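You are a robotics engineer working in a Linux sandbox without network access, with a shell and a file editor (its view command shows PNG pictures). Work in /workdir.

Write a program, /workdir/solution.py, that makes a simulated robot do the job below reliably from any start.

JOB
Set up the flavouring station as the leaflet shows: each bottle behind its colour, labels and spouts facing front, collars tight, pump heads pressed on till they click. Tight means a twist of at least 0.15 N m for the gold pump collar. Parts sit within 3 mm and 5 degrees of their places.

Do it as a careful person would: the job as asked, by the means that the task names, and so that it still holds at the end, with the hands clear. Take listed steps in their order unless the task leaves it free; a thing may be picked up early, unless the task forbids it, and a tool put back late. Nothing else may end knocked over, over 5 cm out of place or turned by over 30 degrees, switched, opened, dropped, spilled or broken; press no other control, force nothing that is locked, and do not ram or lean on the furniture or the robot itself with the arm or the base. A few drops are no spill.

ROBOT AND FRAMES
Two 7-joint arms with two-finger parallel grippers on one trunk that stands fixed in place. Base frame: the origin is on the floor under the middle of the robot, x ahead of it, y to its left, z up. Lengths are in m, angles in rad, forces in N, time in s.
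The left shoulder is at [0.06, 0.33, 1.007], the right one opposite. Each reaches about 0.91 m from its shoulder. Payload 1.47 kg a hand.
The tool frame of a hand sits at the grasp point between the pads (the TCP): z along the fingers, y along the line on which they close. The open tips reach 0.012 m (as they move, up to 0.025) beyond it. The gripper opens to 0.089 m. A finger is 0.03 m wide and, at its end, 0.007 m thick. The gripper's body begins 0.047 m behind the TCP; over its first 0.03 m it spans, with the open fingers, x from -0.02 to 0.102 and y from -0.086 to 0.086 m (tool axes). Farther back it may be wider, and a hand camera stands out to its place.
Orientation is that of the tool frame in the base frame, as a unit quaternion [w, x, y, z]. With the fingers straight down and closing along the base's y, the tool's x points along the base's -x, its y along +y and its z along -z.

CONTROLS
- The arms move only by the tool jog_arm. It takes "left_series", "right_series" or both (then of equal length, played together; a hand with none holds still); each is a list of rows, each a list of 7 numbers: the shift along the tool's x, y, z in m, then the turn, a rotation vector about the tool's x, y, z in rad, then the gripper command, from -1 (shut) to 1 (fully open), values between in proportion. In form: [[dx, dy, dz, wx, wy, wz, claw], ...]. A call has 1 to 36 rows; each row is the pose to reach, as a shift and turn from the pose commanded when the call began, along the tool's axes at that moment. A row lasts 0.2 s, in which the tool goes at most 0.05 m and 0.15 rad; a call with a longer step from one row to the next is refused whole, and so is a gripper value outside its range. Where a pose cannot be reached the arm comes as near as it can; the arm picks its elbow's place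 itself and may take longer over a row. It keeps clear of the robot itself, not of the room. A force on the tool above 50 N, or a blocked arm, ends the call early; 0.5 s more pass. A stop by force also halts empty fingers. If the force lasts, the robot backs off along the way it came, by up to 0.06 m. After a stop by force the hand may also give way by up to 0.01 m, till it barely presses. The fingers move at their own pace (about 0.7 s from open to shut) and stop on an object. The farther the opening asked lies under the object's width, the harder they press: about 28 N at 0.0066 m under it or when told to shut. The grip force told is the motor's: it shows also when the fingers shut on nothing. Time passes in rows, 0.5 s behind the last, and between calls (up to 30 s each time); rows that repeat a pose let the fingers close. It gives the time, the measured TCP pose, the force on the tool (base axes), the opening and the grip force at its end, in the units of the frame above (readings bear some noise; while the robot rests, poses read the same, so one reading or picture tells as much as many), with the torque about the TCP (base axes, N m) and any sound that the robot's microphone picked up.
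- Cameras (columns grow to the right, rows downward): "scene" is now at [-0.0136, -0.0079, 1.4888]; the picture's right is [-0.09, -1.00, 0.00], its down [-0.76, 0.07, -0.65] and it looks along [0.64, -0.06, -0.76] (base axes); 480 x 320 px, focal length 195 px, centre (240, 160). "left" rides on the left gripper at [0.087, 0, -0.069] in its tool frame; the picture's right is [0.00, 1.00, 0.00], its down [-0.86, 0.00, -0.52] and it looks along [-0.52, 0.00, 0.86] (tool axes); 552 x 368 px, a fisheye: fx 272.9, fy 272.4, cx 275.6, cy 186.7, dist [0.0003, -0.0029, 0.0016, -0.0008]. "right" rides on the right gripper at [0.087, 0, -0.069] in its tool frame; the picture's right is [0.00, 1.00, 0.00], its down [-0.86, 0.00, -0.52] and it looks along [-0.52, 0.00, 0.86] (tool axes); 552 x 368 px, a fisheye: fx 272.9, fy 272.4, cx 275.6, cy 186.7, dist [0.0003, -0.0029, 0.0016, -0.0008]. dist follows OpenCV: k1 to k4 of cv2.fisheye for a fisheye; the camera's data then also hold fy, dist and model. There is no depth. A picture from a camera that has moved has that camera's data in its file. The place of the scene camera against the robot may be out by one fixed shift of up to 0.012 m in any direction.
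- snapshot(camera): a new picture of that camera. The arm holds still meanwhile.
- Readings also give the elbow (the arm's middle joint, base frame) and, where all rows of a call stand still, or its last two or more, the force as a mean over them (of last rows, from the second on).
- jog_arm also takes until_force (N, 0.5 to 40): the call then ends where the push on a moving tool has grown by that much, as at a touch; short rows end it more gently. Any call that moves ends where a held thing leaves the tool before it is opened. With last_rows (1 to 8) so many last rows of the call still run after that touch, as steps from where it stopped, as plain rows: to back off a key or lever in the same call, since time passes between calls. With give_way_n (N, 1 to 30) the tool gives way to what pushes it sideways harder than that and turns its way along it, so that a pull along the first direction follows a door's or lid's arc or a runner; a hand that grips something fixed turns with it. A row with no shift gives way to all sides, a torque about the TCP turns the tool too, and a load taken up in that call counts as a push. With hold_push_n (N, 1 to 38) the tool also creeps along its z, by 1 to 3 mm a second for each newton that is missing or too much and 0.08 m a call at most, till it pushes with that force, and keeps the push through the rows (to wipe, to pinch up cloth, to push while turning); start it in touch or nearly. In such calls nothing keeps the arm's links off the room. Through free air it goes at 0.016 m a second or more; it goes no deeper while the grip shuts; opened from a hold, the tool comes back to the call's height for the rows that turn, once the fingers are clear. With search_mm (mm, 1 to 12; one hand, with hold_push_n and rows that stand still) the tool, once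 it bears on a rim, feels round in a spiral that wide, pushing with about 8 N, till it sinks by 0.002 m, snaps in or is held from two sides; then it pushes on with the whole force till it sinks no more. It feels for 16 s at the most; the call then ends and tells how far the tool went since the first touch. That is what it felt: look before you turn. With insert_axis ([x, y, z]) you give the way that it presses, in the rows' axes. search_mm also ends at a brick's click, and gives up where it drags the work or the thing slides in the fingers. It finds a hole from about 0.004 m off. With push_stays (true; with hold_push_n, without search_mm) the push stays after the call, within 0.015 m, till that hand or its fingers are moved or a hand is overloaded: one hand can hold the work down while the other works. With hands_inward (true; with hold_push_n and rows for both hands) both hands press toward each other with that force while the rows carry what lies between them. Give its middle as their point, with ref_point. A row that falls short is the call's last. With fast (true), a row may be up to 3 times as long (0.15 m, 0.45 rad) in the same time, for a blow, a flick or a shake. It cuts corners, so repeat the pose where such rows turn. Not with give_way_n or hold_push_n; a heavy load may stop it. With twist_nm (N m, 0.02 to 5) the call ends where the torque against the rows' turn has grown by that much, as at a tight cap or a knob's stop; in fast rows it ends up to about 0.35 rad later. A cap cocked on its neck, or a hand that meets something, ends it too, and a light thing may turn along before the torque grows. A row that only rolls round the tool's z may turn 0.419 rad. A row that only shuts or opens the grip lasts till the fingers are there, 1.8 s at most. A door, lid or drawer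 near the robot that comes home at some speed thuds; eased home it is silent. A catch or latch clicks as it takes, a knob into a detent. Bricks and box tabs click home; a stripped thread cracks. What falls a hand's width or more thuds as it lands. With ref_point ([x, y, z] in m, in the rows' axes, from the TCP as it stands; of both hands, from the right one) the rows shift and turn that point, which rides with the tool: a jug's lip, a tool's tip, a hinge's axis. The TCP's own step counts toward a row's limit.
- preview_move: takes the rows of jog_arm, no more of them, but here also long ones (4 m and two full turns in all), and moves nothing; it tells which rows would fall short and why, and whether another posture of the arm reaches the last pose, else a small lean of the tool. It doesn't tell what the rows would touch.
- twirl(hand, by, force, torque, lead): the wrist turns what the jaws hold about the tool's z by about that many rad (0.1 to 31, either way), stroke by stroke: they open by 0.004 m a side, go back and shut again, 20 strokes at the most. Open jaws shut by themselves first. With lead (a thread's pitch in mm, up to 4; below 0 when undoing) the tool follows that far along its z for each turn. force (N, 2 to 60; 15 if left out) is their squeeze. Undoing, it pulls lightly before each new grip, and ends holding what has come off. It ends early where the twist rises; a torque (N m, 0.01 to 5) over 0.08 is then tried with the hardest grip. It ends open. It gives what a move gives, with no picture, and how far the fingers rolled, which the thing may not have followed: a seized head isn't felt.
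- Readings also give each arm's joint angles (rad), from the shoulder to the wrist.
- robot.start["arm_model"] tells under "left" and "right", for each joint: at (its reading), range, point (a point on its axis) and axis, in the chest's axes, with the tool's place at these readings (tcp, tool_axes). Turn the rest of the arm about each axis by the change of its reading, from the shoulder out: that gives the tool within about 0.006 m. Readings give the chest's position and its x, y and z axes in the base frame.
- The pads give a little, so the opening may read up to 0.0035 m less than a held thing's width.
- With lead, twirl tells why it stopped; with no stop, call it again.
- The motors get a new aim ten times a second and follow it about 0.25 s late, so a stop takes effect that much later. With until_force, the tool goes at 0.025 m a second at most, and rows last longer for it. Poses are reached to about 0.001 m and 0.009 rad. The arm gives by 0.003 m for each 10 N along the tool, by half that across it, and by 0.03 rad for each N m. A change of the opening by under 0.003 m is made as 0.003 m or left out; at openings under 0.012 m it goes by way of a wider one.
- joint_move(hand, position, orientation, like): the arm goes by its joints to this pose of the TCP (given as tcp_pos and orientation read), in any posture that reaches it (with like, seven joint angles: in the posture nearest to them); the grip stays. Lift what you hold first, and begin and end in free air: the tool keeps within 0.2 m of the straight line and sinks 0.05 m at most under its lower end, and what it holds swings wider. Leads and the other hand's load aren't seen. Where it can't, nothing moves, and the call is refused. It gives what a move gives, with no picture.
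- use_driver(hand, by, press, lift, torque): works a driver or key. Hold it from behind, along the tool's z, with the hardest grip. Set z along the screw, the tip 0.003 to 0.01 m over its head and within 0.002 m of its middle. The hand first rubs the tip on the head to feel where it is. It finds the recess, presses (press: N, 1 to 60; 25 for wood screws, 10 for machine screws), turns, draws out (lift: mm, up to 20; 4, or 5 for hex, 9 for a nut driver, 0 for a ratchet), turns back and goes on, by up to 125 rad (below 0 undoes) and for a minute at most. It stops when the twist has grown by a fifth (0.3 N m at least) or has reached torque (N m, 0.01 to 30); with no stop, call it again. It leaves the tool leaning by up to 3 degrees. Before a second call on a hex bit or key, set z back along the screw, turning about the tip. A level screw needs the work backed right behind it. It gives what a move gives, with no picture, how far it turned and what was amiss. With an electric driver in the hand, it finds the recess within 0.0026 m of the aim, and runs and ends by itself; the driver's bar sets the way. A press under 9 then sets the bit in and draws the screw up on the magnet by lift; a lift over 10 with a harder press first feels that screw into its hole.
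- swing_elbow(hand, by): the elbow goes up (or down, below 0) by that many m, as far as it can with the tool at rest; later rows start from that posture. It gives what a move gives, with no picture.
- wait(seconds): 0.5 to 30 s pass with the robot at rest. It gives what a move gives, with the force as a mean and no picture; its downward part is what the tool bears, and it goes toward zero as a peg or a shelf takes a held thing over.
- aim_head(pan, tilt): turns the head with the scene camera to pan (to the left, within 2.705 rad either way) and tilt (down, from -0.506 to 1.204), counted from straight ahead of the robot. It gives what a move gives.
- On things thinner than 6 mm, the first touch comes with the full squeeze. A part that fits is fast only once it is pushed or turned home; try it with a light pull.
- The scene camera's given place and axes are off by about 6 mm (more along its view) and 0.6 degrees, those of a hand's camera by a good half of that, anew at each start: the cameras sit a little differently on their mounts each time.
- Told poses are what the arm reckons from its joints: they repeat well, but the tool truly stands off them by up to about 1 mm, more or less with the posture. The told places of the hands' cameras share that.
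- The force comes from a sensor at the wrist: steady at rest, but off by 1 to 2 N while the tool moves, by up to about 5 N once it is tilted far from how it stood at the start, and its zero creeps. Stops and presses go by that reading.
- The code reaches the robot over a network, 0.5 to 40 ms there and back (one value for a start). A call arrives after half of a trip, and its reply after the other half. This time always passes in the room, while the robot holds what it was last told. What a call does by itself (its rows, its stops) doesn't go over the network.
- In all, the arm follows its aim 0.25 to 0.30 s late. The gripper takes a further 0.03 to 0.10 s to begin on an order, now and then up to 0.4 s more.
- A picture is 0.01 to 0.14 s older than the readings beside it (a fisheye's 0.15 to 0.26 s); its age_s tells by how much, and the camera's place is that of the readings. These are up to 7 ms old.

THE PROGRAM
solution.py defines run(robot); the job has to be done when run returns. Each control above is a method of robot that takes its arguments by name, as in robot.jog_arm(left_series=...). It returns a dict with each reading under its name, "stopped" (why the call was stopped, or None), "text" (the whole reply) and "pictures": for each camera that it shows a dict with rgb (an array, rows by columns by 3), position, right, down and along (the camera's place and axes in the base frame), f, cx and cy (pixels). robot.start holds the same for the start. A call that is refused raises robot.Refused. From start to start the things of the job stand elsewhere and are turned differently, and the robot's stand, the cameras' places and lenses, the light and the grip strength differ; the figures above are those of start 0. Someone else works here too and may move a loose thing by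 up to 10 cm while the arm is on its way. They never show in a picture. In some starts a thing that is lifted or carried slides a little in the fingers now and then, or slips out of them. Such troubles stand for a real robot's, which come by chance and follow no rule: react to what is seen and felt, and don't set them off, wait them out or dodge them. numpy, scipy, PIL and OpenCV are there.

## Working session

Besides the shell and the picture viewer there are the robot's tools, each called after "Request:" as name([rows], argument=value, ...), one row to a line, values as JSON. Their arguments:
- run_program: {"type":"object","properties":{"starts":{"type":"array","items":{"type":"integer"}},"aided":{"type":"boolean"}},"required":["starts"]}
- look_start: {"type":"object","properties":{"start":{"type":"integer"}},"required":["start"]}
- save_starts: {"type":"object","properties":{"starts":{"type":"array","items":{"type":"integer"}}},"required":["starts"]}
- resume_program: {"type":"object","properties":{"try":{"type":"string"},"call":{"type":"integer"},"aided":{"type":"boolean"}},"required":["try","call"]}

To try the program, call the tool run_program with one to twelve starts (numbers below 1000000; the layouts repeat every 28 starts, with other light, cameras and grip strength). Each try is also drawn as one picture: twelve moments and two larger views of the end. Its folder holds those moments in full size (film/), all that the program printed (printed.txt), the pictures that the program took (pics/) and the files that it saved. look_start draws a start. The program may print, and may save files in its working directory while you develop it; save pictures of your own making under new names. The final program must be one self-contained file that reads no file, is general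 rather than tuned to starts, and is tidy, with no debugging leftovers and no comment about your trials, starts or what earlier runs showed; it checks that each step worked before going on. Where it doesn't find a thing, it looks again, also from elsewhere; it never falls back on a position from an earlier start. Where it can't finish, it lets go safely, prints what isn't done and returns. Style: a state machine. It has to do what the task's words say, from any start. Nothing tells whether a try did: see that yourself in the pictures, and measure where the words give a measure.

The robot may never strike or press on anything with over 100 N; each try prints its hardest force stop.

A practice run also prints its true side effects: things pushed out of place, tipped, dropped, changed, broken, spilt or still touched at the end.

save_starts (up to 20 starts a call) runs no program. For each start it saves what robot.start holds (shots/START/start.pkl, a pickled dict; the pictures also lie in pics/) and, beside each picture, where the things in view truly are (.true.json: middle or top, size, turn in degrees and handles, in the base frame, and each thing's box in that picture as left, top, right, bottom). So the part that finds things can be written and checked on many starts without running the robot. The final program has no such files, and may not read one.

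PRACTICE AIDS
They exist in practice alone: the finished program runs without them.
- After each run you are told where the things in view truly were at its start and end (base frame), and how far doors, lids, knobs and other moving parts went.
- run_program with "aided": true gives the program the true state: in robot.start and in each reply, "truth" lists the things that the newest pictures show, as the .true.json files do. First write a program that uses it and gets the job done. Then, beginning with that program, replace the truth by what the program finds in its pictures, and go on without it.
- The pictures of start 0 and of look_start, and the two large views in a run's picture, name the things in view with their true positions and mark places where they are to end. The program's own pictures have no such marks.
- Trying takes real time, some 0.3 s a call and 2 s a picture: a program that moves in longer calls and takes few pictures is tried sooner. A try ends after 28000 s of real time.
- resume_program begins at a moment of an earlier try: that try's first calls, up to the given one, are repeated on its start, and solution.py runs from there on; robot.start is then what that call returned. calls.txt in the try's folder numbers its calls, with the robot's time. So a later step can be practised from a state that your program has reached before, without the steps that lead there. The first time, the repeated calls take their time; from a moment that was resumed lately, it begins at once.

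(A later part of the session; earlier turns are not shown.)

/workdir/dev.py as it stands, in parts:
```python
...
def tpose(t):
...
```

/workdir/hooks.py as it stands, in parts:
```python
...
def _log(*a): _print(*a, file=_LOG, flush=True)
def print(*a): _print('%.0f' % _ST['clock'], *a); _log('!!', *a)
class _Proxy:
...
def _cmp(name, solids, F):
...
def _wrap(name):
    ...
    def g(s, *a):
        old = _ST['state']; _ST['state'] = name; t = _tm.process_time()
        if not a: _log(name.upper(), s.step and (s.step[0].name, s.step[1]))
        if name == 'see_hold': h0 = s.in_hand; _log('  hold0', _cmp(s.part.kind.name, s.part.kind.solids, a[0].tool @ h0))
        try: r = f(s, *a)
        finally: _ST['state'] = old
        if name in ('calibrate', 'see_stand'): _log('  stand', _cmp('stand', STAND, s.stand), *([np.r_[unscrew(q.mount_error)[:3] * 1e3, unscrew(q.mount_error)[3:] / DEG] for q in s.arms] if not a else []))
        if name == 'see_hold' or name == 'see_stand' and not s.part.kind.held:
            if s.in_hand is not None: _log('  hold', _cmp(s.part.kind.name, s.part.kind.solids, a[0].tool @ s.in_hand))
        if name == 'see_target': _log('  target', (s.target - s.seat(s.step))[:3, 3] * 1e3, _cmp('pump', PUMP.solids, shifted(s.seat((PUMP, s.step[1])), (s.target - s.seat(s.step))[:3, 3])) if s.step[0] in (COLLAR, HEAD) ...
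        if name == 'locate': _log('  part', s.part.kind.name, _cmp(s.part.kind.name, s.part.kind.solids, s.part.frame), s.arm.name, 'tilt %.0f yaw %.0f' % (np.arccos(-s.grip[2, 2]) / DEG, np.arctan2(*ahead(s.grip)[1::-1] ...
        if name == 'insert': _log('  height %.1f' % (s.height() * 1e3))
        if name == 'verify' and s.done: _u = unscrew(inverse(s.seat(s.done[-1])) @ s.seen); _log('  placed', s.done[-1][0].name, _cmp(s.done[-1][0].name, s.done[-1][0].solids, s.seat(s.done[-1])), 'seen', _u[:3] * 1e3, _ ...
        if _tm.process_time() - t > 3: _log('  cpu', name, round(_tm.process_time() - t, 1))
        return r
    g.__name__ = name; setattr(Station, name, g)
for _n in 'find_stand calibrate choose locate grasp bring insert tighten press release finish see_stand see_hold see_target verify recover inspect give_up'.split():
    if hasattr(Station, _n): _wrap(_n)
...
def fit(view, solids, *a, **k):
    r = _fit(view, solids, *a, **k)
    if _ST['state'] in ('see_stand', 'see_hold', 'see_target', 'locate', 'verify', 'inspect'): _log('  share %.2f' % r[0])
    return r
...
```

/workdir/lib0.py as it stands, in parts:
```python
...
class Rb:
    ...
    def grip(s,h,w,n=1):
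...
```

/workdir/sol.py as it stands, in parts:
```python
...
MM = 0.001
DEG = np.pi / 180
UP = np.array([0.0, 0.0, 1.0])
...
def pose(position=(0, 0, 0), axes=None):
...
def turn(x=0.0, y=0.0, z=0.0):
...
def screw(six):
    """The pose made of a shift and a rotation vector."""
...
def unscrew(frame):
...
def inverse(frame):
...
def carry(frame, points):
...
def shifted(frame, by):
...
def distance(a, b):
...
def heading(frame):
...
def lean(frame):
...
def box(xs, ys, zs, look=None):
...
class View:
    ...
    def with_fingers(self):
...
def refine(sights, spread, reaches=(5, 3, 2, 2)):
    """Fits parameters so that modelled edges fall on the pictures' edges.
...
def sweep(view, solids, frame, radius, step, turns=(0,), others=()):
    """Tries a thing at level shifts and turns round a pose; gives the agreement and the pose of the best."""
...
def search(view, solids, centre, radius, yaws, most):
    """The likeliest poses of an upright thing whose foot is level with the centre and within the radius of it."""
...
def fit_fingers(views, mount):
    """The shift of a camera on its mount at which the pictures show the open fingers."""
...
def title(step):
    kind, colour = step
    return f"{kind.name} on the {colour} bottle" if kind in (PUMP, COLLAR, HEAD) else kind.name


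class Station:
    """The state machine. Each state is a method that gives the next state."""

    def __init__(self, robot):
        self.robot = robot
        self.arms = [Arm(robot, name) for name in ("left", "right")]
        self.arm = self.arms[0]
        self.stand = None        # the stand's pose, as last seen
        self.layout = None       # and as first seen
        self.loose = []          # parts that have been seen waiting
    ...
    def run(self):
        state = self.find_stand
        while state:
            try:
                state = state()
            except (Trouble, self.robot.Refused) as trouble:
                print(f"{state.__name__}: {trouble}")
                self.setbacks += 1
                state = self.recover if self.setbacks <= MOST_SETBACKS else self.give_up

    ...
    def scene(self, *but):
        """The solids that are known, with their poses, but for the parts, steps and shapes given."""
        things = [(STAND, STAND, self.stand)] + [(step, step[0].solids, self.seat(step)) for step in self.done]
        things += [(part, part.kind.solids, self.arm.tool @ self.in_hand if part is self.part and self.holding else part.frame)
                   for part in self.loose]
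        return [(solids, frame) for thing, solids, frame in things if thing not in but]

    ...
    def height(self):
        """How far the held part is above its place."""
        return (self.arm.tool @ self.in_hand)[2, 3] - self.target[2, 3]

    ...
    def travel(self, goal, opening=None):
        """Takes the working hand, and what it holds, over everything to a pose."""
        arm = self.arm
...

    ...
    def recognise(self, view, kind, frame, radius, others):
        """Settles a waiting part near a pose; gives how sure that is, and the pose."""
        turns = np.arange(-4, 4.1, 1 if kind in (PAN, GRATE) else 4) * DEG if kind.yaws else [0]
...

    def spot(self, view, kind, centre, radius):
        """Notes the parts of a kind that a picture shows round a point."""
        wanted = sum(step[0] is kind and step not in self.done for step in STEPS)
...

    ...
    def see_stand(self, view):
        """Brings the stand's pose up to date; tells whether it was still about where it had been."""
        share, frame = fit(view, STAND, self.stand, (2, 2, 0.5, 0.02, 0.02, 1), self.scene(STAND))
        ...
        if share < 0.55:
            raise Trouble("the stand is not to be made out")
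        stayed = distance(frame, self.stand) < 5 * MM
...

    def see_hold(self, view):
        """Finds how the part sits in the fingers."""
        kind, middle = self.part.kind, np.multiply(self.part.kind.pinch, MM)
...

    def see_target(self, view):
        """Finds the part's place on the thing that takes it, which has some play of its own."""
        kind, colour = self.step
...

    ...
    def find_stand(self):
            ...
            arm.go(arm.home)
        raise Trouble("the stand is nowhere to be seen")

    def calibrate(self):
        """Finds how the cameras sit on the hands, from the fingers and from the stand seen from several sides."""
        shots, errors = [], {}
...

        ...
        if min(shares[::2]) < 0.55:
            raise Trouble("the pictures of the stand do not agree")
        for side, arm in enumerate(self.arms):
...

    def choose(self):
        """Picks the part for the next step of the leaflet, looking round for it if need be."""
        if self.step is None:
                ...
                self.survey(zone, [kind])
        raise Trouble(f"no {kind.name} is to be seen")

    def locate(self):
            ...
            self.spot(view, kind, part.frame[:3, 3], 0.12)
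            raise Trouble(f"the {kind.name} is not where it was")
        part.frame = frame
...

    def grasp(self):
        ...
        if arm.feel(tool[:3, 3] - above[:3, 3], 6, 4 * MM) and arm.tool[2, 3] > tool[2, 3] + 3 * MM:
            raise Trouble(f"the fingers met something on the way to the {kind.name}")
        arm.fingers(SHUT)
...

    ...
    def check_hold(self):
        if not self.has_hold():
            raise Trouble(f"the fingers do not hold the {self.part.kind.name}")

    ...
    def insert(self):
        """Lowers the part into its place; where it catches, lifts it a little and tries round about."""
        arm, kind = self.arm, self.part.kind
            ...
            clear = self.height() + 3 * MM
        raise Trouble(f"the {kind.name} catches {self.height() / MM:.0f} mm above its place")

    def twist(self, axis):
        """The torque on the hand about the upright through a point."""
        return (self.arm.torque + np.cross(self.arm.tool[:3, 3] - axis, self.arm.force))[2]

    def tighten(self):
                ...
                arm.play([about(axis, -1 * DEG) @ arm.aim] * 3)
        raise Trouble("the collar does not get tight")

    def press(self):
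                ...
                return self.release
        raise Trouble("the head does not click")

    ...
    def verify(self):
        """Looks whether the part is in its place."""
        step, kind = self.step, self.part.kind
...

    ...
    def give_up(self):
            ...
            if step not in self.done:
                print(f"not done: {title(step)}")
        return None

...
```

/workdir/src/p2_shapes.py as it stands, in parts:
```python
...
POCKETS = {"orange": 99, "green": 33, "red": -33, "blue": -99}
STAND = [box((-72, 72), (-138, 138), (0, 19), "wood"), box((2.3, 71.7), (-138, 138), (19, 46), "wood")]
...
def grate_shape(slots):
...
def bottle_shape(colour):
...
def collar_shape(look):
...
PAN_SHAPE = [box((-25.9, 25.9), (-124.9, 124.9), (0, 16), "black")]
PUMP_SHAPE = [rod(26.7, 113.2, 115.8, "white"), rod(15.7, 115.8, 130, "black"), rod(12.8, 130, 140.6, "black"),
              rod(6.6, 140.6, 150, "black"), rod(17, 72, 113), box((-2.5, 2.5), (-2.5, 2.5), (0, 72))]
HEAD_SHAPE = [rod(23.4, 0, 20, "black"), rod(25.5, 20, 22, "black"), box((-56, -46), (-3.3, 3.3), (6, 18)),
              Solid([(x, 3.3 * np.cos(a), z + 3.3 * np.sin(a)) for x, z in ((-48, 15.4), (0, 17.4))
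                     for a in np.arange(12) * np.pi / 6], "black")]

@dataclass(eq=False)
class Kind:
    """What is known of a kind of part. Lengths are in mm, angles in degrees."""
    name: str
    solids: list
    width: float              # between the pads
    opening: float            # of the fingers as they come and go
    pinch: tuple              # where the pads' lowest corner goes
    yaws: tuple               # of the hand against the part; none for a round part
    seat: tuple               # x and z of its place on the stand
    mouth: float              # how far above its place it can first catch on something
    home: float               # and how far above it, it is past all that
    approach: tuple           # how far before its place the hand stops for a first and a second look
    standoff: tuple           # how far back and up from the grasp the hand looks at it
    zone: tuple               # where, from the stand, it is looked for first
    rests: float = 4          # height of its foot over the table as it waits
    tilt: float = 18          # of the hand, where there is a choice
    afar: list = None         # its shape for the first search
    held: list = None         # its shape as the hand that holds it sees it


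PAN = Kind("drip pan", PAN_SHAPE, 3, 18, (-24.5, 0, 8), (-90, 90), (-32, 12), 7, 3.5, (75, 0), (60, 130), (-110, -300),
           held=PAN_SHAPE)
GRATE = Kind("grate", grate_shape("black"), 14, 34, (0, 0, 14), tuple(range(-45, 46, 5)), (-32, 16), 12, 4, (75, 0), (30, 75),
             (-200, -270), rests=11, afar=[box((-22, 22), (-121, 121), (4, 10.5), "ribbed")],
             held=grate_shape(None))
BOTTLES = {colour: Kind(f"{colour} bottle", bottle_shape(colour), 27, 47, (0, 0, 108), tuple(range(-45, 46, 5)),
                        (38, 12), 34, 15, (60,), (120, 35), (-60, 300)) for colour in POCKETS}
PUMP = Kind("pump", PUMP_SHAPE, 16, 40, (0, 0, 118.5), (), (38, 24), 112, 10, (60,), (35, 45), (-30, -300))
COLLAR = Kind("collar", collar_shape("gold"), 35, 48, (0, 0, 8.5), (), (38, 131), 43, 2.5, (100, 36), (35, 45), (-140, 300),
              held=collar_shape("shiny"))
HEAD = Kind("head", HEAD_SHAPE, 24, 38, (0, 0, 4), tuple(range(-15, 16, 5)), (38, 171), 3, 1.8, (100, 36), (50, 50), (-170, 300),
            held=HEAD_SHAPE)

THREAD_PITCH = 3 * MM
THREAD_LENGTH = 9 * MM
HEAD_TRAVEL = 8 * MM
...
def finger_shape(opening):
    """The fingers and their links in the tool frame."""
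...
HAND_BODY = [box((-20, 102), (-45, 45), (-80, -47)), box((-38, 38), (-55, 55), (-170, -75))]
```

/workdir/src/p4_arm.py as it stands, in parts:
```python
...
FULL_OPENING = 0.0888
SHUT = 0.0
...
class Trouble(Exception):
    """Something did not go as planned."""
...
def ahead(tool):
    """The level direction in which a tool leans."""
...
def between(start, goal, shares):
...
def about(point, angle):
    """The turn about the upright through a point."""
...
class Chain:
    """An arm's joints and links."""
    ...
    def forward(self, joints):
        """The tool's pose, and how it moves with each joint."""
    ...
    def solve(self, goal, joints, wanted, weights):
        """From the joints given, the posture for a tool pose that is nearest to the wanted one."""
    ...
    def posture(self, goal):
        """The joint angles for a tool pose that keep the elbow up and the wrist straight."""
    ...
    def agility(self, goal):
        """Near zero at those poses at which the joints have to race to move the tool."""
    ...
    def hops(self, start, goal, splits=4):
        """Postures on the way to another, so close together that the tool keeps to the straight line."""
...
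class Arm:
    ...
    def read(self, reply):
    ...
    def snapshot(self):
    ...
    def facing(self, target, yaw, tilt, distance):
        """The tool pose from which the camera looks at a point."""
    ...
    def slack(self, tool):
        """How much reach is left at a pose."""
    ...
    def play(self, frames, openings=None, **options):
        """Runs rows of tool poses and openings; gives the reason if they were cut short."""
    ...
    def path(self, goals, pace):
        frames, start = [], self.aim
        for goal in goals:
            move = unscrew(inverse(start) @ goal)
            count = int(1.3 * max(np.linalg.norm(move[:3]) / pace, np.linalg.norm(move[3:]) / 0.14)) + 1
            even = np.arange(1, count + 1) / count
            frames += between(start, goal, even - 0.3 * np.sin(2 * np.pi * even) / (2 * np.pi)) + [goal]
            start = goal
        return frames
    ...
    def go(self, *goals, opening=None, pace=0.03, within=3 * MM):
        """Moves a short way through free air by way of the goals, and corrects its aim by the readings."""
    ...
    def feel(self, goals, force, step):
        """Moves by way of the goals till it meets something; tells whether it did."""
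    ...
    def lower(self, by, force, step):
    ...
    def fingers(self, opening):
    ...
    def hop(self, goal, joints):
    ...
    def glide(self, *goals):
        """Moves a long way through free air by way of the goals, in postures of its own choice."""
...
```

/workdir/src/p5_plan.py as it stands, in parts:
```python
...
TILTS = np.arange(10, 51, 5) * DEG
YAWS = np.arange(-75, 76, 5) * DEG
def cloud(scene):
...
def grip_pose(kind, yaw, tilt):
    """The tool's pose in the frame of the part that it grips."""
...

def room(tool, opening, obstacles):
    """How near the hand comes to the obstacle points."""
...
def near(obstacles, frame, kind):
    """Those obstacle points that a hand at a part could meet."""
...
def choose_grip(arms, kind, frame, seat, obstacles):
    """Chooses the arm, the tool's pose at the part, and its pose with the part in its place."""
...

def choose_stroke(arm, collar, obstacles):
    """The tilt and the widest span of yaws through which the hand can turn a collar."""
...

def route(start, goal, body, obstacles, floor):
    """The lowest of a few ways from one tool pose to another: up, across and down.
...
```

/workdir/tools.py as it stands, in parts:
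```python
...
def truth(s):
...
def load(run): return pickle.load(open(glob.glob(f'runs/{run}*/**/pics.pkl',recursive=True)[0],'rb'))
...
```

```bash
cd /workdir && python3 - <<'E'
s=open('src/p2_shapes.py').read()
i=s.index('@dataclass(eq=False)'); j=s.index('THREAD_PITCH')
s=s[:i]+'''@dataclass(eq=False)
class Kind:
    """What is known of a kind of part. Lengths are in mm, angles in degrees."""
    name: str
    solids: list
    width: float              # between the pads
    opening: float            # of the fingers as they come and go
    pinch: tuple              # where the pads' lowest corner goes
    yaws: tuple               # of the hand against the part; none for a round part
    seat: tuple               # x and z of its place on the stand
    mouth: float              # how far above its place it can first catch on something
    home: float               # and how far above it, it is past all that
    approach: tuple           # how far before its place the hand stops to look
    standoff: tuple           # how far back and up from the grasp, and at what tilt, the hand looks at it
    zone: tuple               # where, from the stand, it is looked for first
    rests: float = 4          # height of its foot over the table as it waits
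    tilt: float = 18          # of the hand, where there is a choice
    afar: list = None         # its shape for the first search
    held: list = None         # its shape as the hand that holds it sees it
    corner: tuple = None      # of a flat part that goes into a recess


FRONTAL = tuple(range(-45, 46, 5))
PAN = Kind("drip pan", PAN_SHAPE, 3, 18, (-24.5, 0, 8), (-90, 90), (-32.3, 12), 7, 3.5, (75,), (60, 130, 20), (-110, -300),
           held=PAN_SHAPE, corner=(25.9, 124.9, 0))
GRATE = Kind("grate", grate_shape("black"), 14, 34, (0, 0, 14), FRONTAL, (-32.3, 16), 8, 4, (62,), (30, 75, 30), (-200, -270),
             rests=11, tilt=28, afar=[box((-22, 22), (-121, 121), (4, 10.5), "ribbed")], held=grate_shape(None),
             corner=(22.2, 121.5, 4))
BOTTLES = {colour: Kind(f"{colour} bottle", bottle_shape(colour), 27, 47, (0, 0, 108), FRONTAL, (38, 12), 34, 15, (60,),
                        (120, 35, 35), (-60, 300)) for colour in POCKETS}
PUMP = Kind("pump", PUMP_SHAPE, 16, 40, (0, 0, 118.5), (), (38, 24), 112, 10, (60,), (35, 50, 35), (-30, -300))
COLLAR = Kind("collar", collar_shape("gold"), 35, 48, (0, 0, 8.5), (), (38, 131), 43, 5, (100, 40), (35, 50, 35), (-140, 300))
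HEAD = Kind("head", HEAD_SHAPE, 24, 38, (0, 0, 4), tuple(range(-15, 16, 5)), (38, 171), 3, 2.7, (100, 40), (50, 50, 35),
            (-170, 300))

'''+s[j:]
open('src/p2_shapes.py','w').write(s)

s=open('src/p5_plan.py').read()
i=s.index('def choose_stroke'); j=s.index('def route')
s=s[:i]+'''def choose_stroke(arms, collar, obstacles):
    """Chooses the arm that is to turn a collar, the tool's pose as a stroke begins, and the stroke's angle."""
    points = near(obstacles, collar, COLLAR)
    options = []
    for tilt in TILTS:
        grips = [grip_pose(COLLAR, yaw, tilt) for yaw in YAWS]
        gaps = [room(collar @ grip, COLLAR.opening * MM, points) for grip in grips]
        for arm in arms:
            margins = np.minimum(gaps, [arm.slack(shifted(collar @ grip, 0.03 * UP)) / 6 for grip in grips])
            for index in np.flatnonzero(margins > 0):
                margins[index] = min(margins[index], (arm.chain.agility(collar @ grips[index]) - 0.14) / 10)
            for low in range(len(YAWS)):
                for high in range(low + 4, min(low + 21, len(YAWS))):
                    worth = 20 * min(margins[low:high + 1].min() / MM, 4) + high - low - 10 * tilt - arm.handicap / 2
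                    options.append((worth, arm, grips[high], YAWS[high] - YAWS[low]))
    return max(options, key=lambda option: option[0])[1:]


'''+s[j:]
open('src/p5_plan.py','w').write(s)

s=open('src/p4_arm.py').read()
s=s.replace('''        for goal in goals:
            postures = self.chain.hops(self.joints, self.chain.posture(goal))
            for joints in postures[:-1]:
                self.hop(self.chain.forward(joints)[0], joints)
            self.hop(goal, postures[-1])
''','''        postures = [self.joints]
        for goal in goals:
            postures += self.chain.hops(postures[-1], self.chain.posture(goal))
        for joints in postures[1:-1]:
            self.hop(self.chain.forward(joints)[0], joints)
        self.hop(goals[-1], postures[-1])
''')
open('src/p4_arm.py','w').write(s)
E
cat > src/p6_job.py <<'E'


# ---------------------------------------------------------------- the job

TABLE_GUESS = 0.75
STEPS = [(PAN, None), (GRATE, None), *((BOTTLES[colour], colour) for colour in POCKETS),
         *((kind, colour) for kind in (PUMP, COLLAR, HEAD) for colour in POCKETS)]
ZONES = [(-60, 300), (-60, -300), (-190, 0), (-190, 300), (-190, -300)]
PROBES = [(0, 0)] + [(radius * np.cos(angle), radius * np.sin(angle))
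                     for radius, angles in ((1.3, (90, 270, 0, 180, 45, 225, 135, 315)), (2.6, range(0, 360, 45)))
                     for angle in np.multiply(angles, DEG)]
MOST_SETBACKS = 6
TIGHT = 0.24


@dataclass(eq=False)
class Part:
    kind: Kind
    frame: np.ndarray
    mounted: bool = False     # a collar or head that sits on its bottle but is not fast yet
    turned: float = 0.0       # how far a collar has been screwed on


def title(step):
    kind, colour = step
    return f"{kind.name} on the {colour} bottle" if kind in (PUMP, COLLAR, HEAD) else kind.name


class Station:
    """The state machine. Each state is a method that gives the next state."""

    def __init__(self, robot):
        self.robot = robot
        self.arms = [Arm(robot, name) for name in ("left", "right")]
        self.arm = self.arms[0]
        self.stand = None        # the stand's pose, as last seen
        self.layout = None       # and as first seen
        self.loose = []          # parts that have been seen waiting
        self.done = []           # steps that are finished
        self.part = None         # the part being worked on
        self.in_hand = None      # its pose in the tool frame while it is held
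        self.grip = None         # the tool's pose at the part as it takes it
        self.put = None          # and as it puts it in its place
        self.stroke = None       # the angle by which the hand turns a collar at a time
        self.target = None       # the pose in which the part is to be let go
        self.setbacks = 0

    def run(self):
        state = self.find_stand
        while state:
            try:
                state = state()
            except (Trouble, self.robot.Refused) as trouble:
                print(f"{state.__name__}: {trouble}")
                self.setbacks += 1
                state = self.recover if self.setbacks <= MOST_SETBACKS else self.give_up

    # -- what is where

    @property
    def step(self):
        return next((step for step in STEPS if step not in self.done), None)

    def seat(self, step, fast=True):
        """A part's place; a collar or head that is not fast yet sits higher."""
        kind, colour = step
        sunk = {COLLAR: THREAD_LENGTH, HEAD: HEAD_TRAVEL}.get(kind, 0) * fast
        return self.stand @ pose((kind.seat[0] * MM, POCKETS.get(colour, 0) * MM, kind.seat[1] * MM - sunk))

    def scene(self, *but):
        """The solids that are known, with their poses, but for the parts, steps and shapes given."""
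        things = [(STAND, STAND, self.stand)] + [(step, step[0].solids, self.seat(step)) for step in self.done]
        things += [(part, part.kind.solids, self.held if part is self.part and self.holding else part.frame)
                   for part in self.loose]
        return [(solids, frame) for thing, solids, frame in things if thing not in but]

    @property
    def holding(self):
        return self.in_hand is not None

    @property
    def held(self):
        return self.arm.tool @ self.in_hand

    def height(self):
        """How far the held part is above its place."""
        return self.held[2, 3] - self.target[2, 3]

    # -- getting about

    def travel(self, goal):
        """Takes the working hand, and what it holds, over everything to a pose."""
        arm = self.arm
        body = [(finger_shape(round(arm.opening, 3)) + HAND_BODY, np.eye(4))]
        if self.holding:
            body.append((self.part.kind.solids, self.in_hand))
            obstacles, floor = cloud(self.scene(self.part)), 0.03
        else:
            obstacles, floor = cloud(self.scene()), 0.16 if (PUMP, "blue") not in self.done else 0.06
        arm.glide(*route(arm.aim, goal, cloud(body), obstacles, self.stand[2, 3] + floor))

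    def take_arm(self, arm):
        if arm is not self.arm:
            self.park()
        self.arm = arm

    def park(self):
        if distance(self.arm.aim, self.arm.home) > 0.01:
            self.travel(self.arm.home)

    # -- looking

    def recognise(self, view, kind, frame, radius, others):
        """Settles a waiting part near a pose; gives how sure that is, and the pose."""
        turns = np.arange(-4, 4.1, 1 if kind.corner else 4) * DEG if kind.yaws else [0]
        middle = np.multiply(kind.pinch, MM) * UP
        if kind is GRATE:
            frame = sweep(view, kind.afar, frame, radius, 2 * MM, turns, others)[1]
            frame = sweep(view, kind.solids, frame, 8 * MM, MM, turns, others)[1]
            spread = (3, 3, 5, 3, 8, 3)
            frame = fit(view, kind.solids, frame, spread, others, middle=middle)[1]
            return max((fit(view, kind.solids, frame @ pose((0, bars * 8 * MM, 0)), spread, others, (2, 2, 2), middle)
                        for bars in range(-2, 3)), key=lambda result: result[0])
        frame = sweep(view, kind.solids, frame, radius, 2 * MM, turns, others)[1]
        return fit(view, kind.solids, frame, (3, 3, 0.5, 0.1, 0.1, 4 if kind.yaws else 0.01), others, middle=middle)

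    def spot(self, view, kind, centre, radius):
        """Notes the parts of a kind that a picture shows round a point."""
        wanted = sum(step[0] is kind and step not in self.done for step in STEPS)
        centre = np.r_[centre[:2], self.stand[2, 3] + kind.rests * MM]
        yaws = ((-15, 15) if kind is GRATE else (0,)) if kind.yaws else ()
        found = [self.recognise(view, kind, frame, 4 * MM, [])
                 for frame in search(view, kind.afar or kind.solids, centre, radius, yaws, wanted + 3)]
        for share, frame in sorted(found, key=lambda result: -result[0]):
            known = [part for part in self.loose if part.kind is kind]
            if share > 0.6 and len(known) < wanted and all(distance(frame, part.frame) > 0.022 for part in known):
                self.loose.append(Part(kind, frame))

    def look_at(self, centre, away=0.34, aside=0):
        yaw = np.arctan2(*(centre - self.arm.shoulder)[1::-1]) / 2 + aside
        self.travel(self.arm.facing(centre, yaw, (45 if centre[0] > 0.58 else 35) * DEG, away))
        self.arm.fingers(FULL_OPENING)
        return self.arm.view()

    def survey(self, centre, kinds):
        self.take_arm(self.arms[0 if centre[1] > 0 else 1])
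        view = self.look_at(centre)
        for kind in kinds:
            self.spot(view, kind, centre, 0.21)

    def zone(self, place):
        return carry(self.layout, np.r_[place, 0] * MM)

    def search_stand(self, view, centre):
        found = [fit(view, STAND, frame, (8, 8, 0.5 if self.layout is not None else 15, 0.1, 0.1, 4), reaches=(8, 5, 3, 2))
                 for frame in search(view, STAND, centre, 0.2, (0,), 3)]
        return max(found, key=lambda result: result[0], default=(0, None))

    def see_stand(self, view):
        """Brings the stand's pose up to date; tells whether it was still about where it had been."""
        share, frame = fit(view, STAND, self.stand, (2, 2, 0.5, 0.02, 0.02, 1), self.scene(STAND))
        if share < 0.6:
            share, frame = self.search_stand(view, self.stand[:3, 3])
        if share < 0.55:
            raise Trouble("the stand is not to be made out")
        stayed = distance(frame, self.stand) < 5 * MM
        self.stand = pose(np.r_[frame[:2, 3], self.stand[2, 3]], turn(z=heading(frame)))
        return stayed

    def see_hold(self, view):
        """Finds how the part sits in the fingers."""
        kind = self.part.kind
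        spread = {PAN: (0.05, 2, 0.5, 2, 0.2, 0.1), GRATE: (1, 1, 1, 1, 3, 2)}[kind]
        share, frame = fit(view, kind.held, view.tool @ self.in_hand, spread, reaches=(6, 4, 3, 2),
                           middle=np.multiply(kind.pinch, MM))
        if share > 0.5:
            self.in_hand = inverse(view.tool) @ frame

    def see_target(self, view):
        """Finds the part's place on the thing that takes it, which has some play of its own."""
        kind, colour = self.step
        self.target = self.seat(self.step, fast=False)
        if kind in (GRATE, COLLAR, HEAD):
            host = (PAN, None) if kind is GRATE else (PUMP, colour)
            spread, middle = ((1, 1, 0.3, 0.1, 0.1, 0.4), (0, 0, 0)) if kind is GRATE else ((1, 1, 0.3, 0.1, 0.1, 0.01), (0, 0, 0.13))
            share, frame = fit(view, host[0].solids, self.seat(host), spread, self.scene(host), middle=middle)
            if share > 0.5:
                self.target = pose(np.r_[frame[:2, 3], self.target[2, 3]], turn(z=heading(frame)))

    # -- states

    def find_stand(self):
        for arm in self.arms:
            arm.go(shifted(arm.aim, max(1.1 - arm.aim[2, 3], 0) * UP))
            arm.hop(arm.home, arm.chain.posture(arm.home))
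        for x, y, side in ((0.68, 0, 0), (0.68, 0, 1), (0.62, 0.25, 0), (0.62, -0.25, 1)):
            self.arm = arm = self.arms[side]
            centre = np.array([x, y, TABLE_GUESS])
            arm.glide(arm.facing(centre, -arm.side * 20 * DEG, 45 * DEG, 0.38))
            share, frame = self.search_stand(arm.view(), centre)
            if share > 0.6:
                self.stand = pose(frame[:3, 3], turn(z=heading(frame)))
                return self.calibrate
            arm.glide(arm.home)
        raise Trouble("the stand is nowhere to be seen")

    def calibrate(self):
        """Finds how the cameras sit on the hands, from the fingers and from the stand seen from several sides."""
        shots = []
        for arm in sorted(self.arms, key=lambda arm: arm is not self.arm):
            self.take_arm(arm)
            pictures = []
            for yaw, tilt in ((55, 45), (25, 40), (-5, 50))[::1 if not shots else -1]:
                arm.glide(arm.facing(carry(self.stand, (-0.02, 0, 0.02)), -arm.side * yaw * DEG, tilt * DEG, 0.3))
                pictures.append(arm.snapshot())
            arm.mount_error = np.eye(4)
            arm.mount_error = fit_fingers([arm.view(picture).with_fingers() for picture in pictures], arm.mount)
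            shots += [(self.arms.index(arm), arm.view(picture)) for picture in pictures]
        sights = []
        for number, (side, view) in enumerate(shots):
            def seen(x, side=side, view=view):
                return inverse(view.camera @ screw(x[6 * side:6 * side + 6]))

            def stand(x, seen=seen, first=16 + 3 * number):
                return seen(x) @ shifted(self.stand @ screw([*x[12:15], 0, 0, x[15]]), x[first:first + 3])
            sights += [(view, STAND, stand, []),
                       (view.with_fingers(), finger_shape(view.opening), lambda x, seen=seen, view=view: seen(x) @ view.tool, [])]
        spread = ([3 * MM] * 3 + [0.35 * DEG] * 3) * 2 + [10 * MM] * 3 + [2 * DEG] + [0.5 * MM] * 3 * len(shots)
        x, shares = refine(sights, spread, (10, 7, 5, 3, 2, 2))
        if min(shares[::2]) < 0.55:
            raise Trouble("the pictures of the stand do not agree")
        for side, arm in enumerate(self.arms):
            arm.mount_error = arm.mount_error @ screw(x[6 * side:6 * side + 6])
        self.layout = self.stand = self.stand @ screw([*x[12:15], 0, 0, x[15]])
        for kinds in sorted((list(BOTTLES.values()), [PUMP]), key=lambda kinds: -kinds[0].zone[1] * self.arm.side):
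            self.survey(self.zone(kinds[0].zone), kinds)
        return self.choose

    def choose(self):
        """Picks the part for the next step of the leaflet, looking round for it if need be."""
        if self.step is None:
            return self.finish
        kind = self.step[0]
        for zone in [kind.zone, *ZONES, None]:
            parts = [part for part in self.loose if part.kind is kind]
            if parts:
                self.part = max(parts, key=lambda part: (part.mounted, part.frame[1, 3]))
                return self.locate
            if zone:
                self.survey(self.zone(zone), [kind])
        raise Trouble(f"no {kind.name} is to be seen")

    def locate(self):
        """Chooses a grip and has a close look at the part from a little way off."""
        part, kind = self.part, self.part.kind
        if not kind.yaws:
            part.frame = pose(part.frame[:3, 3])
        if part.mounted and kind is COLLAR:
            own = [step for step in self.done if step[1] == self.step[1]]
            arm, self.grip, self.stroke = choose_stroke(self.arms, self.seat(self.step), cloud(self.scene(part, *own)))
        else:
            arm, self.grip, self.put = choose_grip(self.arms, kind, part.frame, self.seat(self.step), cloud(self.scene(part)))
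        self.take_arm(arm)
        self.travel(lookout(kind, part.frame @ self.grip))
        arm.fingers(FULL_OPENING if kind is PAN else kind.opening * MM)
        view = arm.view()
        share, frame = self.recognise(view, kind, part.frame, 10 * MM, self.scene(part))
        if share < 0.55:
            self.loose.remove(part)
            self.spot(view, kind, part.frame[:3, 3], 0.12)
            raise Trouble(f"the {kind.name} is not where it was")
        part.frame = frame
        return self.close_in

    def close_in(self):
        """Goes to just above the part and makes sure that it is still there."""
        arm, part, kind = self.arm, self.part, self.part.kind
        top = cloud([(kind.solids, part.frame)])[:, 2].max() - carry(part.frame, np.multiply(kind.pinch, MM))[2]
        arm.glide(shifted(part.frame @ self.grip, (top + (32 if part.mounted and kind is COLLAR else 12) * MM) * UP))
        share, frame = fit(arm.view(), kind.solids, part.frame, (2, 2, 0.5, 0.1, 0.1, 1 if kind.yaws else 0.01),
                           self.scene(part), middle=np.multiply(kind.pinch, MM) * UP)
        self.seen = frame
        if share < 0.15:
            raise Trouble(f"the {kind.name} has been moved")
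        return self.grasp

    def grasp(self):
        arm, part, kind = self.arm, self.part, self.part.kind
        tool = part.frame @ self.grip
        arm.go(shifted(tool, (arm.aim[2, 3] - tool[2, 3] - 4 * MM) * UP), opening=kind.opening * MM, within=MM)
        if arm.lower(arm.aim[2, 3] - tool[2, 3], 6, 4 * MM) and arm.tool[2, 3] > tool[2, 3] + 3 * MM:
            raise Trouble(f"the fingers met something on the way to the {kind.name}")
        if part.mounted and kind is COLLAR:
            return self.tighten
        arm.fingers(SHUT)
        self.check_hold()
        self.in_hand = inverse(arm.tool) @ part.frame
        centred = self.in_hand[:3, 3] - carry(self.in_hand, np.multiply(kind.pinch, MM))[1] * np.array([0, 1, 0])
        self.in_hand = pose(centred, self.grip[:3, :3].T)
        if part.mounted:
            return self.press
        if not kind.yaws:
            self.in_hand = self.in_hand @ pose(axes=self.grip[:3, :3] @ self.put[:3, :3].T)
        arm.go(shifted(arm.aim, self.lift()), pace=0.015)
        self.check_hold()
        return self.bring

    def lift(self):
        """The way that takes a part out of its tray or rack."""
        return (60 if self.part.kind is PUMP else 25) * MM * UP

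    def has_hold(self):
        width = self.part.kind.width
        return max(width - 3.5, 1) < self.arm.opening / MM < width + 3

    def check_hold(self):
        if not self.has_hold():
            raise Trouble(f"the fingers do not hold the {self.part.kind.name}")

    def over_seat(self, back, up):
        seat = self.seat(self.step, fast=False)
        return shifted(seat, self.stand[:3, :3] @ (-back * MM, 0, up * MM)) @ inverse(self.in_hand)

    def bring(self):
        """Carries the part to the stand and looks at both."""
        arm, kind = self.arm, self.part.kind
        up = kind.mouth + (20 if kind.corner else 14)
        self.travel(self.over_seat(kind.approach[0], up))
        self.check_hold()
        view = arm.view()
        if not self.see_stand(view):
            return self.bring
        if kind.held:
            self.see_hold(view)
        for back in kind.approach[1:]:
            arm.glide(self.over_seat(back, up))
            view = arm.view()
        self.see_target(view)
        return self.tuck if kind.corner else self.insert

    def tuck(self):
        """Sets a flat part into its recess corner first, so that the walls guide it."""
        arm, kind = self.arm, self.part.kind
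        side = np.sign(ahead(arm.aim)[1]) or 1
        corner = np.multiply(kind.corner, (MM, side * MM, MM))

        def at(back, aside, depth, pitch, roll):
            place = corner + np.array([-back, -side * aside, kind.mouth - depth]) * MM
            return self.target @ pose(place, turn(y=pitch * DEG) @ turn(x=-side * roll * DEG)) @ pose(-corner) @ inverse(self.in_hand)
        arm.go(at(2, 2, -15, 7, 1.6), at(2, 2, -4, 7, 1.6), pace=0.02, within=0.8 * MM)
        self.check_hold()
        caught = arm.feel([at(2, 2, 3.5, 7, 1.6), at(2, -0.9, 3.5, 7, 1.6), at(2, -0.7, 3.5, 7, 0)], 10, MM)
        caught = caught or arm.feel([at(-0.8, -0.4, 3.5, 7, 0), at(-0.6, -0.4, 3.5, 0, 0), at(-0.2, -0.2, 4, 0, 0)], 10, MM)
        if not caught:
            arm.lower(self.height() + 2 * MM, 4, MM)
        if self.height() > kind.home * MM:
            raise Trouble(f"the {kind.name} catches {self.height() / MM:.0f} mm above its place")
        return self.release

    def insert(self):
        """Lowers the part into its place; where it catches, lifts it a little and tries round about."""
        arm, kind = self.arm, self.part.kind
        clear = (kind.mouth + 4) * MM
        for x, y in PROBES:
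            above = shifted(self.target, (x * MM, y * MM, clear)) @ inverse(self.in_hand)
            arm.go(shifted(arm.aim, max(above[2, 3] - arm.aim[2, 3], 0) * UP),
                   shifted(above, max(arm.aim[2, 3] - above[2, 3], 0) * UP), above, pace=0.02, within=0.8 * MM)
            self.check_hold()
            if self.height() < 20 * MM or not arm.lower(self.height() - 8 * MM, 3.5, 3 * MM):
                arm.lower(self.height() + 4 * MM, 3.5, 1.5 * MM)
            if self.height() < kind.home * MM:
                self.part.mounted = kind in (COLLAR, HEAD)
                self.part.frame = self.target
                return {COLLAR: self.regrip, HEAD: self.press}.get(kind, self.release)
            clear = self.height() + 3 * MM
        raise Trouble(f"the {kind.name} catches {self.height() / MM:.0f} mm above its place")

    def regrip(self):
        """Lets the collar settle on the neck, to take it anew in the grip that suits turning."""
        self.let_go()
        return self.locate

    def twist(self, axis):
        """The torque on the hand about the upright through a point."""
        return (self.arm.torque + np.cross(self.arm.tool[:3, 3] - axis, self.arm.force))[2]

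    def tighten(self):
        """Screws the collar down stroke by stroke, the last turns slowly, till it is tight."""
        arm, collar = self.arm, self.part
        axis, first = collar.frame[:3, 3], collar.turned
        while collar.turned < first + 4.5 * 2 * np.pi:
            sunk = min(THREAD_PITCH * collar.turned / (2 * np.pi), THREAD_LENGTH)
            collar.frame = pose(np.r_[axis[:2], self.seat(self.step, fast=False)[2, 3] - sunk])
            start = collar.frame @ self.grip
            back = heading(start @ inverse(arm.aim))
            if back > 5 * DEG:
                arm.fingers(COLLAR.opening * MM)
                arm.play([about(axis, angle) @ arm.aim for angle in np.linspace(0, back, int(back / 0.13) + 2)[1:]])
            arm.go(start, within=MM)
            arm.fingers(SHUT)
            self.check_hold()
            idle = self.twist(axis)
            pace = (6 if sunk + THREAD_PITCH * self.stroke / (2 * np.pi) < 0.93 * THREAD_LENGTH else 2) * DEG
            angles = np.linspace(0, self.stroke, int(self.stroke / pace) + 2)[1:]
            stop = arm.play([shifted(about(axis, -angle) @ start, -(0.8 * MM + THREAD_PITCH * angle / (2 * np.pi)) * UP)
                             for angle in angles], twist_nm=0.2)
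            collar.turned += heading(start @ inverse(arm.tool))
            for _ in range(8 if stop else 0):
                if self.twist(axis) - idle > TIGHT:
                    return self.release
                arm.play([about(axis, -1 * DEG) @ arm.aim] * 3)
        raise Trouble("the collar does not get tight")

    def press(self):
        """Presses the head on, harder each time, till it clicks."""
        for force in (26, 33, 40):
            self.arm.lower(HEAD_TRAVEL + force * 0.45 * MM, force, MM)
            if self.arm.heard:
                return self.release
        raise Trouble("the head does not click")

    def let_go(self):
        arm, kind = self.arm, self.part.kind
        arm.fingers(max(kind.opening * MM, arm.asked))
        self.in_hand = None
        arm.play(arm.path([shifted(arm.aim, 50 * MM * UP)], 0.02))

    def release(self):
        self.part.frame = self.seat(self.step)
        self.let_go()
        return self.verify

    def verify(self):
        """Looks whether the part is in its place."""
        arm, step, kind = self.arm, self.step, self.part.kind
        if kind.corner:
            view = self.look_at(self.part.frame[:3, 3], 0.26)
        else:
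            arm.glide(lookout(kind, shifted(arm.aim, -40 * MM * UP)))
            view = arm.view()
        self.see_stand(view)
        seat = self.seat(step)
        share, frame = fit(view, kind.solids, seat, (2, 2, 3, 1, 4 if kind.corner else 1, 2 if kind.yaws else 0.01),
                           self.scene(self.part), (7, 4, 3, 2), np.multiply(kind.pinch, MM) * UP)
        self.seen = frame
        if kind.corner and share > 0.5 and frame[2, 3] - seat[2, 3] + 0.025 * lean(frame) > 5 * MM:
            self.part.frame = frame
            raise Trouble(f"the {kind.name} does not sit in its place")
        self.loose.remove(self.part)
        self.done.append(step)
        self.setbacks = 0
        for arm in self.arms:
            arm.handicap = 0
        return self.choose

    def free_hand(self):
        """Puts back what is held, and gets the fingers clear."""
        arm = self.arm
        if self.holding and not self.part.mounted and arm.opening > MM:
            tool = self.part.frame @ self.grip
            arm.play(arm.path([shifted(arm.aim, 15 * MM * UP)], 0.01))
            self.travel(shifted(tool, self.lift()))
            arm.lower(arm.aim[2, 3] - tool[2, 3] + 2 * MM, 3.5, 2 * MM)
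        if self.part:
            self.let_go()

    def recover(self):
        """Takes up the step afresh."""
        if self.layout is None:
            return self.find_stand
        self.arm.handicap += 10
        self.free_hand()
        return self.choose

    def give_up(self):
        for step in STEPS:
            if step not in self.done:
                print(f"not done: {title(step)}")
        try:
            self.free_hand()
            if self.layout is not None:
                self.park()
        except (Trouble, self.robot.Refused) as trouble:
            print(f"the hand is not clear: {trouble}")
        return None

    def finish(self):
        self.park()
        return None


def run(robot):
    Station(robot).run()
E
python3 - <<'E'
s=open('/workdir/src/p5_plan.py').read()
s=s.replace('''def room(''','''def lookout(kind, tool):
    """The pose from which a hand looks at a part, given its pose at the part."""
    back, up, tilt = kind.standoff
    more = max(tilt * DEG - np.arccos(-tool[2, 2]), 0)
    return shifted(tool @ pose(axes=turn(y=more)), (up * UP - back * ahead(tool)) * MM)


def room(''',1)
open('/workdir/src/p5_plan.py','w').write(s)
s=open('/workdir/hooks.py').read()
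s=s.replace("'find_stand calibrate choose locate grasp bring insert","'find_stand calibrate choose locate close_in grasp bring tuck regrip insert")
s=s.replace("if name == 'insert': _log","if name == 'close_in': _log('  seen', (s.seen - s.part.frame)[:3, 3] * 1e3, _cmp(s.part.kind.name, s.part.kind.solids, s.part.frame))\n        if name == 'grasp' and s.holding: s.arm.snapshot(); _log('  lifted', _cmp(s.part.kind.name, s.part.kind.solids, s.held))\n        if name == 'tighten': _log('  turned %.0f' % (s.part.turned / DEG))\n        if name in ('insert', 'tuck'): _log")
s=s.replace("'locate', 'verify', 'inspect')","'locate', 'close_in', 'verify', 'inspect')")
open('/workdir/hooks.py','w').write(s)
E
./mk.sh; cat > mock.py <<'E'
# kinematic dry run: no pictures, truth stands in for vision
from dev import *
import sys,time
class Robot:
    class Refused(Exception): pass
    def __init__(s,st):
        s.start=pickle.load(open('shots/%d/start.pkl'%st,'rb')); s.r={k:v for k,v in s.start.items()}; s.r['stopped']=None
        s.ch={h:Chain(s.start['arm_model'][h],s.start['chest position']) for h in('left','right')}
        s.q={h:np.array(s.start[h+'_joint angles']) for h in s.ch}; s.cmd={h:s.ch[h].forward(s.q[h])[0] for h in s.ch}
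        s.n=s.hops=0; s.warn=[]; s.S=None; s.elb=0
    def out(s,h):
        T=s.ch[h].forward(s.q[h])[0]; x,y,z,w=Rotation.from_matrix(T[:3,:3]).as_quat(); s.n+=1
        s.r.update({h+'_tcp_pos':T[:3,3],h+'_orientation':[w,x,y,z],h+'_joint angles':s.q[h]})
        q=s.q[h]; s.elb=max(s.elb,(1 if h=='left' else -1)*np.sin(q[0])*np.sin(q[1])*.293)
        if np.abs(q[::2]).max()>2.7: s.w('limit %s'%q)
        return dict(s.r)
    def w(s,t): s.warn.append('%s %s %s'%(s.S.step and title(s.S.step),s.S.state,t))
    def joint_move(s,hand,position,orientation,like):
        w,x,y,z=orientation; G=pose(position,Rotation.from_quat([x,y,z,w]).as_matrix()); c=s.ch[hand]; like=np.array(like)
        if distance(c.forward(like)[0],G)>.002: s.w('unreach %s'%G[:3,3])
        if s.S.arms[hand=='right'].slack(G)<.008: s.w('slack %s'%G[:3,3])
        A=c.forward(s.q[hand])[0]; F=[c.forward(s.q[hand]+t*(like-s.q[hand]))[0] for t in(.25,.5,.75)]
        dev=max(distance(a,b) for a,b in zip(F,between(A,G,(.25,.5,.75))))
        if dev>.012 and s.S.layout is not None: s.w('dev %.0f %s %s'%(dev*1e3,s.q[hand],like))
        s.q[hand]=like; s.cmd[hand]=G; s.hops+=1; s.r['stopped']=None; return s.out(hand)
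    def jog_arm(s,**k):
        h='left' if 'left_series' in k else 'right'; c=s.ch[h]; C=s.cmd[h]; q0=s.q[h]; prev=np.eye(4); s.r['stopped']=None; s.r['heard']=''
        for row in k[h+'_series']:
            d=unscrew(inverse(prev)@screw(np.array(row[:6]))); prev=screw(np.array(row[:6]))
            if np.linalg.norm(d[:3])>.05 or np.linalg.norm(d[3:])>.15: s.w('long row')
            G=C@prev; q=s.q[h]
            for _ in range(8):
                T,J=c.forward(q); e=np.r_[G[:3,3]-T[:3,3],unscrew(G@inverse(T))[3:]]
                q=q+J.T@np.linalg.solve(J@J.T+1e-5*np.eye(6),e)
            if np.abs(q-s.q[h]).max()>.35: s.w('race %.2f %s'%(np.abs(q-s.q[h]).max(),q))
            s.q[h]=q
        s.cmd[h]=G; op=(row[6]+1)/2*FULL_OPENING; S=s.S
        s.r[h+'_opening']=op if op>0 else S.part.kind.width*MM
        s.r[h+'_ft_torque']=[0,0,0]
        if S.state=='press': s.r['heard']='snap'
        if 'twist_nm' in k and S.part.turned>1000*DEG: s.r['stopped']='twist'; s.r[h+'_ft_torque']=[0,0,.3]
        return s.out(h)
class M(Station):
    def run(s):
        state=s.find_stand
        while state: s.state=state.__name__; state=state()
    def search_stand(s,v,c): return 1,s.true_stand
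    def calibrate(s):
        for arm in s.arms:
            s.take_arm(arm)
            for yaw,tilt in ((55,45),(25,40),(-5,50))[::arm.side]: arm.glide(arm.facing(carry(s.stand,(-.02,0,.02)),-arm.side*yaw*DEG,tilt*DEG,.3))
        s.layout=s.stand
        for kinds in ([PUMP],list(BOTTLES.values())): s.survey(s.zone(kinds[0].zone),kinds)
        return s.choose
    def spot(s,v,kind,c,r): s.loose+=[p for p in s.all if p.kind is kind]
    def recognise(s,v,k,f,r,o): return 1,f
    def see_stand(s,v): return True
    def see_hold(s,v): pass
S.fit=lambda v,so,f,*a,**k:(1,f)
Arm.view=lambda s,p=None:None
for st in map(int,sys.argv[1:]):
    T=truth(st); g=lambda n:sorted([t for t in T if n in t['name']],key=lambda t:-t['centre'][1])
    loose=[Part(PAN,tpose(g('drip pan')[0])),Part(GRATE,tpose(g('grate')[0]))]
    for c,n in zip(POCKETS,('caramel','mint','cherry','blueberry')): loose.append(Part(BOTTLES[c],tpose(g(n)[0])))
    loose+=[Part(PUMP,tpose(t)) for t in g('tube')]+[Part(COLLAR,tpose(t)) for t in g('collar')]+[Part(HEAD,shifted(tpose(t),(-.0455,0,0))) for t in g('collar')]
    for q in loose:
        if abs(heading(q.frame))>2: q.frame=q.frame@pose(axes=turn(z=np.pi))
    r=Robot(st); m=r.S=M(r); m.all=loose; m.true_stand=tpose(g('syrup stand')[0]); t0=time.time()
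    try: m.run()
    except Trouble as e: r.w('TROUBLE %s'%e)
    print(st,m.true_stand[:2,3],'done',len(m.done),'calls',r.n,'hops',r.hops,'elbow out %.2f'%r.elb,'%.0fs'%(time.time()-t0)); print(*['   '+w for w in r.warn[:8]],sep='\n',flush=True)
E
(python3 mock.py 0 3 > v/a.txt 2>&1 & python3 mock.py 7 12 > v/b.txt 2>&1; wait); cat v/a.txt v/b.txt
```

```text
0 [ 0.64 -0.1 ] done 18 calls 781 hops 330 elbow out 0.22 43s
   drip pan find_stand limit [ 0.68 -0.32 -0.26  1.97 -0.08  1.48 -2.7 ]
   grate choose slack [ 0.39 -0.36  0.98]
   collar on the green bottle locate slack [ 0.68 -0.06  1.08]
   head on the orange bottle locate slack [0.46 0.33 0.84]
   head on the green bottle locate slack [0.44 0.24 0.91]
   head on the green bottle locate slack [0.44 0.24 0.88]
   head on the green bottle locate slack [0.45 0.24 0.84]
   head on the green bottle close_in slack [0.45 0.24 0.83]
3 [0.74 0.06] done 18 calls 834 hops 320 elbow out 0.19 32s
   drip pan find_stand limit [ 1.4  -0.43 -1.12  1.79 -0.38  1.55 -2.82]
   collar on the blue bottle locate slack [ 0.78 -0.04  1.08]
   collar on the blue bottle locate slack [ 0.77 -0.08  1.08]
   head on the blue bottle locate limit [ 0.38  0.15 -0.2   2.36  2.67  0.17 -2.71]
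   head on the blue bottle close_in limit [ 0.08  0.17  0.09  2.32  2.75  0.15 -2.83]
   head on the blue bottle close_in limit [-0.01  0.19  0.18  2.31  2.78  0.14 -2.88]
   head on the blue bottle close_in dev 156 [-0.01  0.19  0.18  2.31  2.78  0.14 -2.88] [-0.95  0.69  1.26  2.6   0.68 -0.71 -1.07]
   head on the blue bottle bring dev 19 [-1.3   0.13  1.57  2.48  0.69 -0.17 -0.77] [-0.35 -0.    0.66  2.37  1.3  -0.03 -1.26]
7 [0.74 0.01] done 18 calls 886 hops 345 elbow out 0.16 34s
   collar on the red bottle locate slack [ 0.78 -0.03  1.08]
   collar on the blue bottle locate dev 18 [-0.11  0.04  0.5   2.4   1.02 -0.12 -0.94] [-0.26  0.06  0.45  2.51 -0.15 -0.21  0.08]
   collar on the blue bottle locate slack [ 0.76 -0.13  1.08]
   head on the blue bottle locate limit [ 0.53  0.15 -0.25  2.35  2.83  0.15 -2.82]
   head on the blue bottle locate limit [ 0.53  0.15 -0.26  2.35  2.84  0.15 -2.83]
   head on the blue bottle close_in limit [ 0.31  0.17 -0.05  2.32  2.91  0.14 -2.93]
   head on the blue bottle close_in limit [ 0.24  0.19  0.01  2.3   2.93  0.13 -2.96]
   head on the blue bottle close_in dev 167 [ 0.24  0.19  0.01  2.3   2.93  0.13 -2.96] [-0.79  0.65  1.21  2.6   0.69 -0.74 -0.97]
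12 [0.74 0.1 ] done 18 calls 795 hops 333 elbow out 0.14 33s
   collar on the blue bottle locate slack [0.78 0.01 1.08]
   collar on the blue bottle locate slack [ 0.77 -0.03  1.08]
   head on the blue bottle close_in limit [-0.34  0.15  0.4   2.38  2.55  0.17 -2.73]
   head on the blue bottle close_in dev 158 [-0.34  0.15  0.4   2.38  2.55  0.17 -2.73] [-1.23  0.88  1.43  2.61  0.8  -0.74 -1.39]
   head on the blue bottle bring dev 37 [-1.57  0.21  1.75  2.49  0.82 -0.14 -1.  ] [-0.58 -0.05  0.75  2.38  1.4   0.08 -1.43]
```

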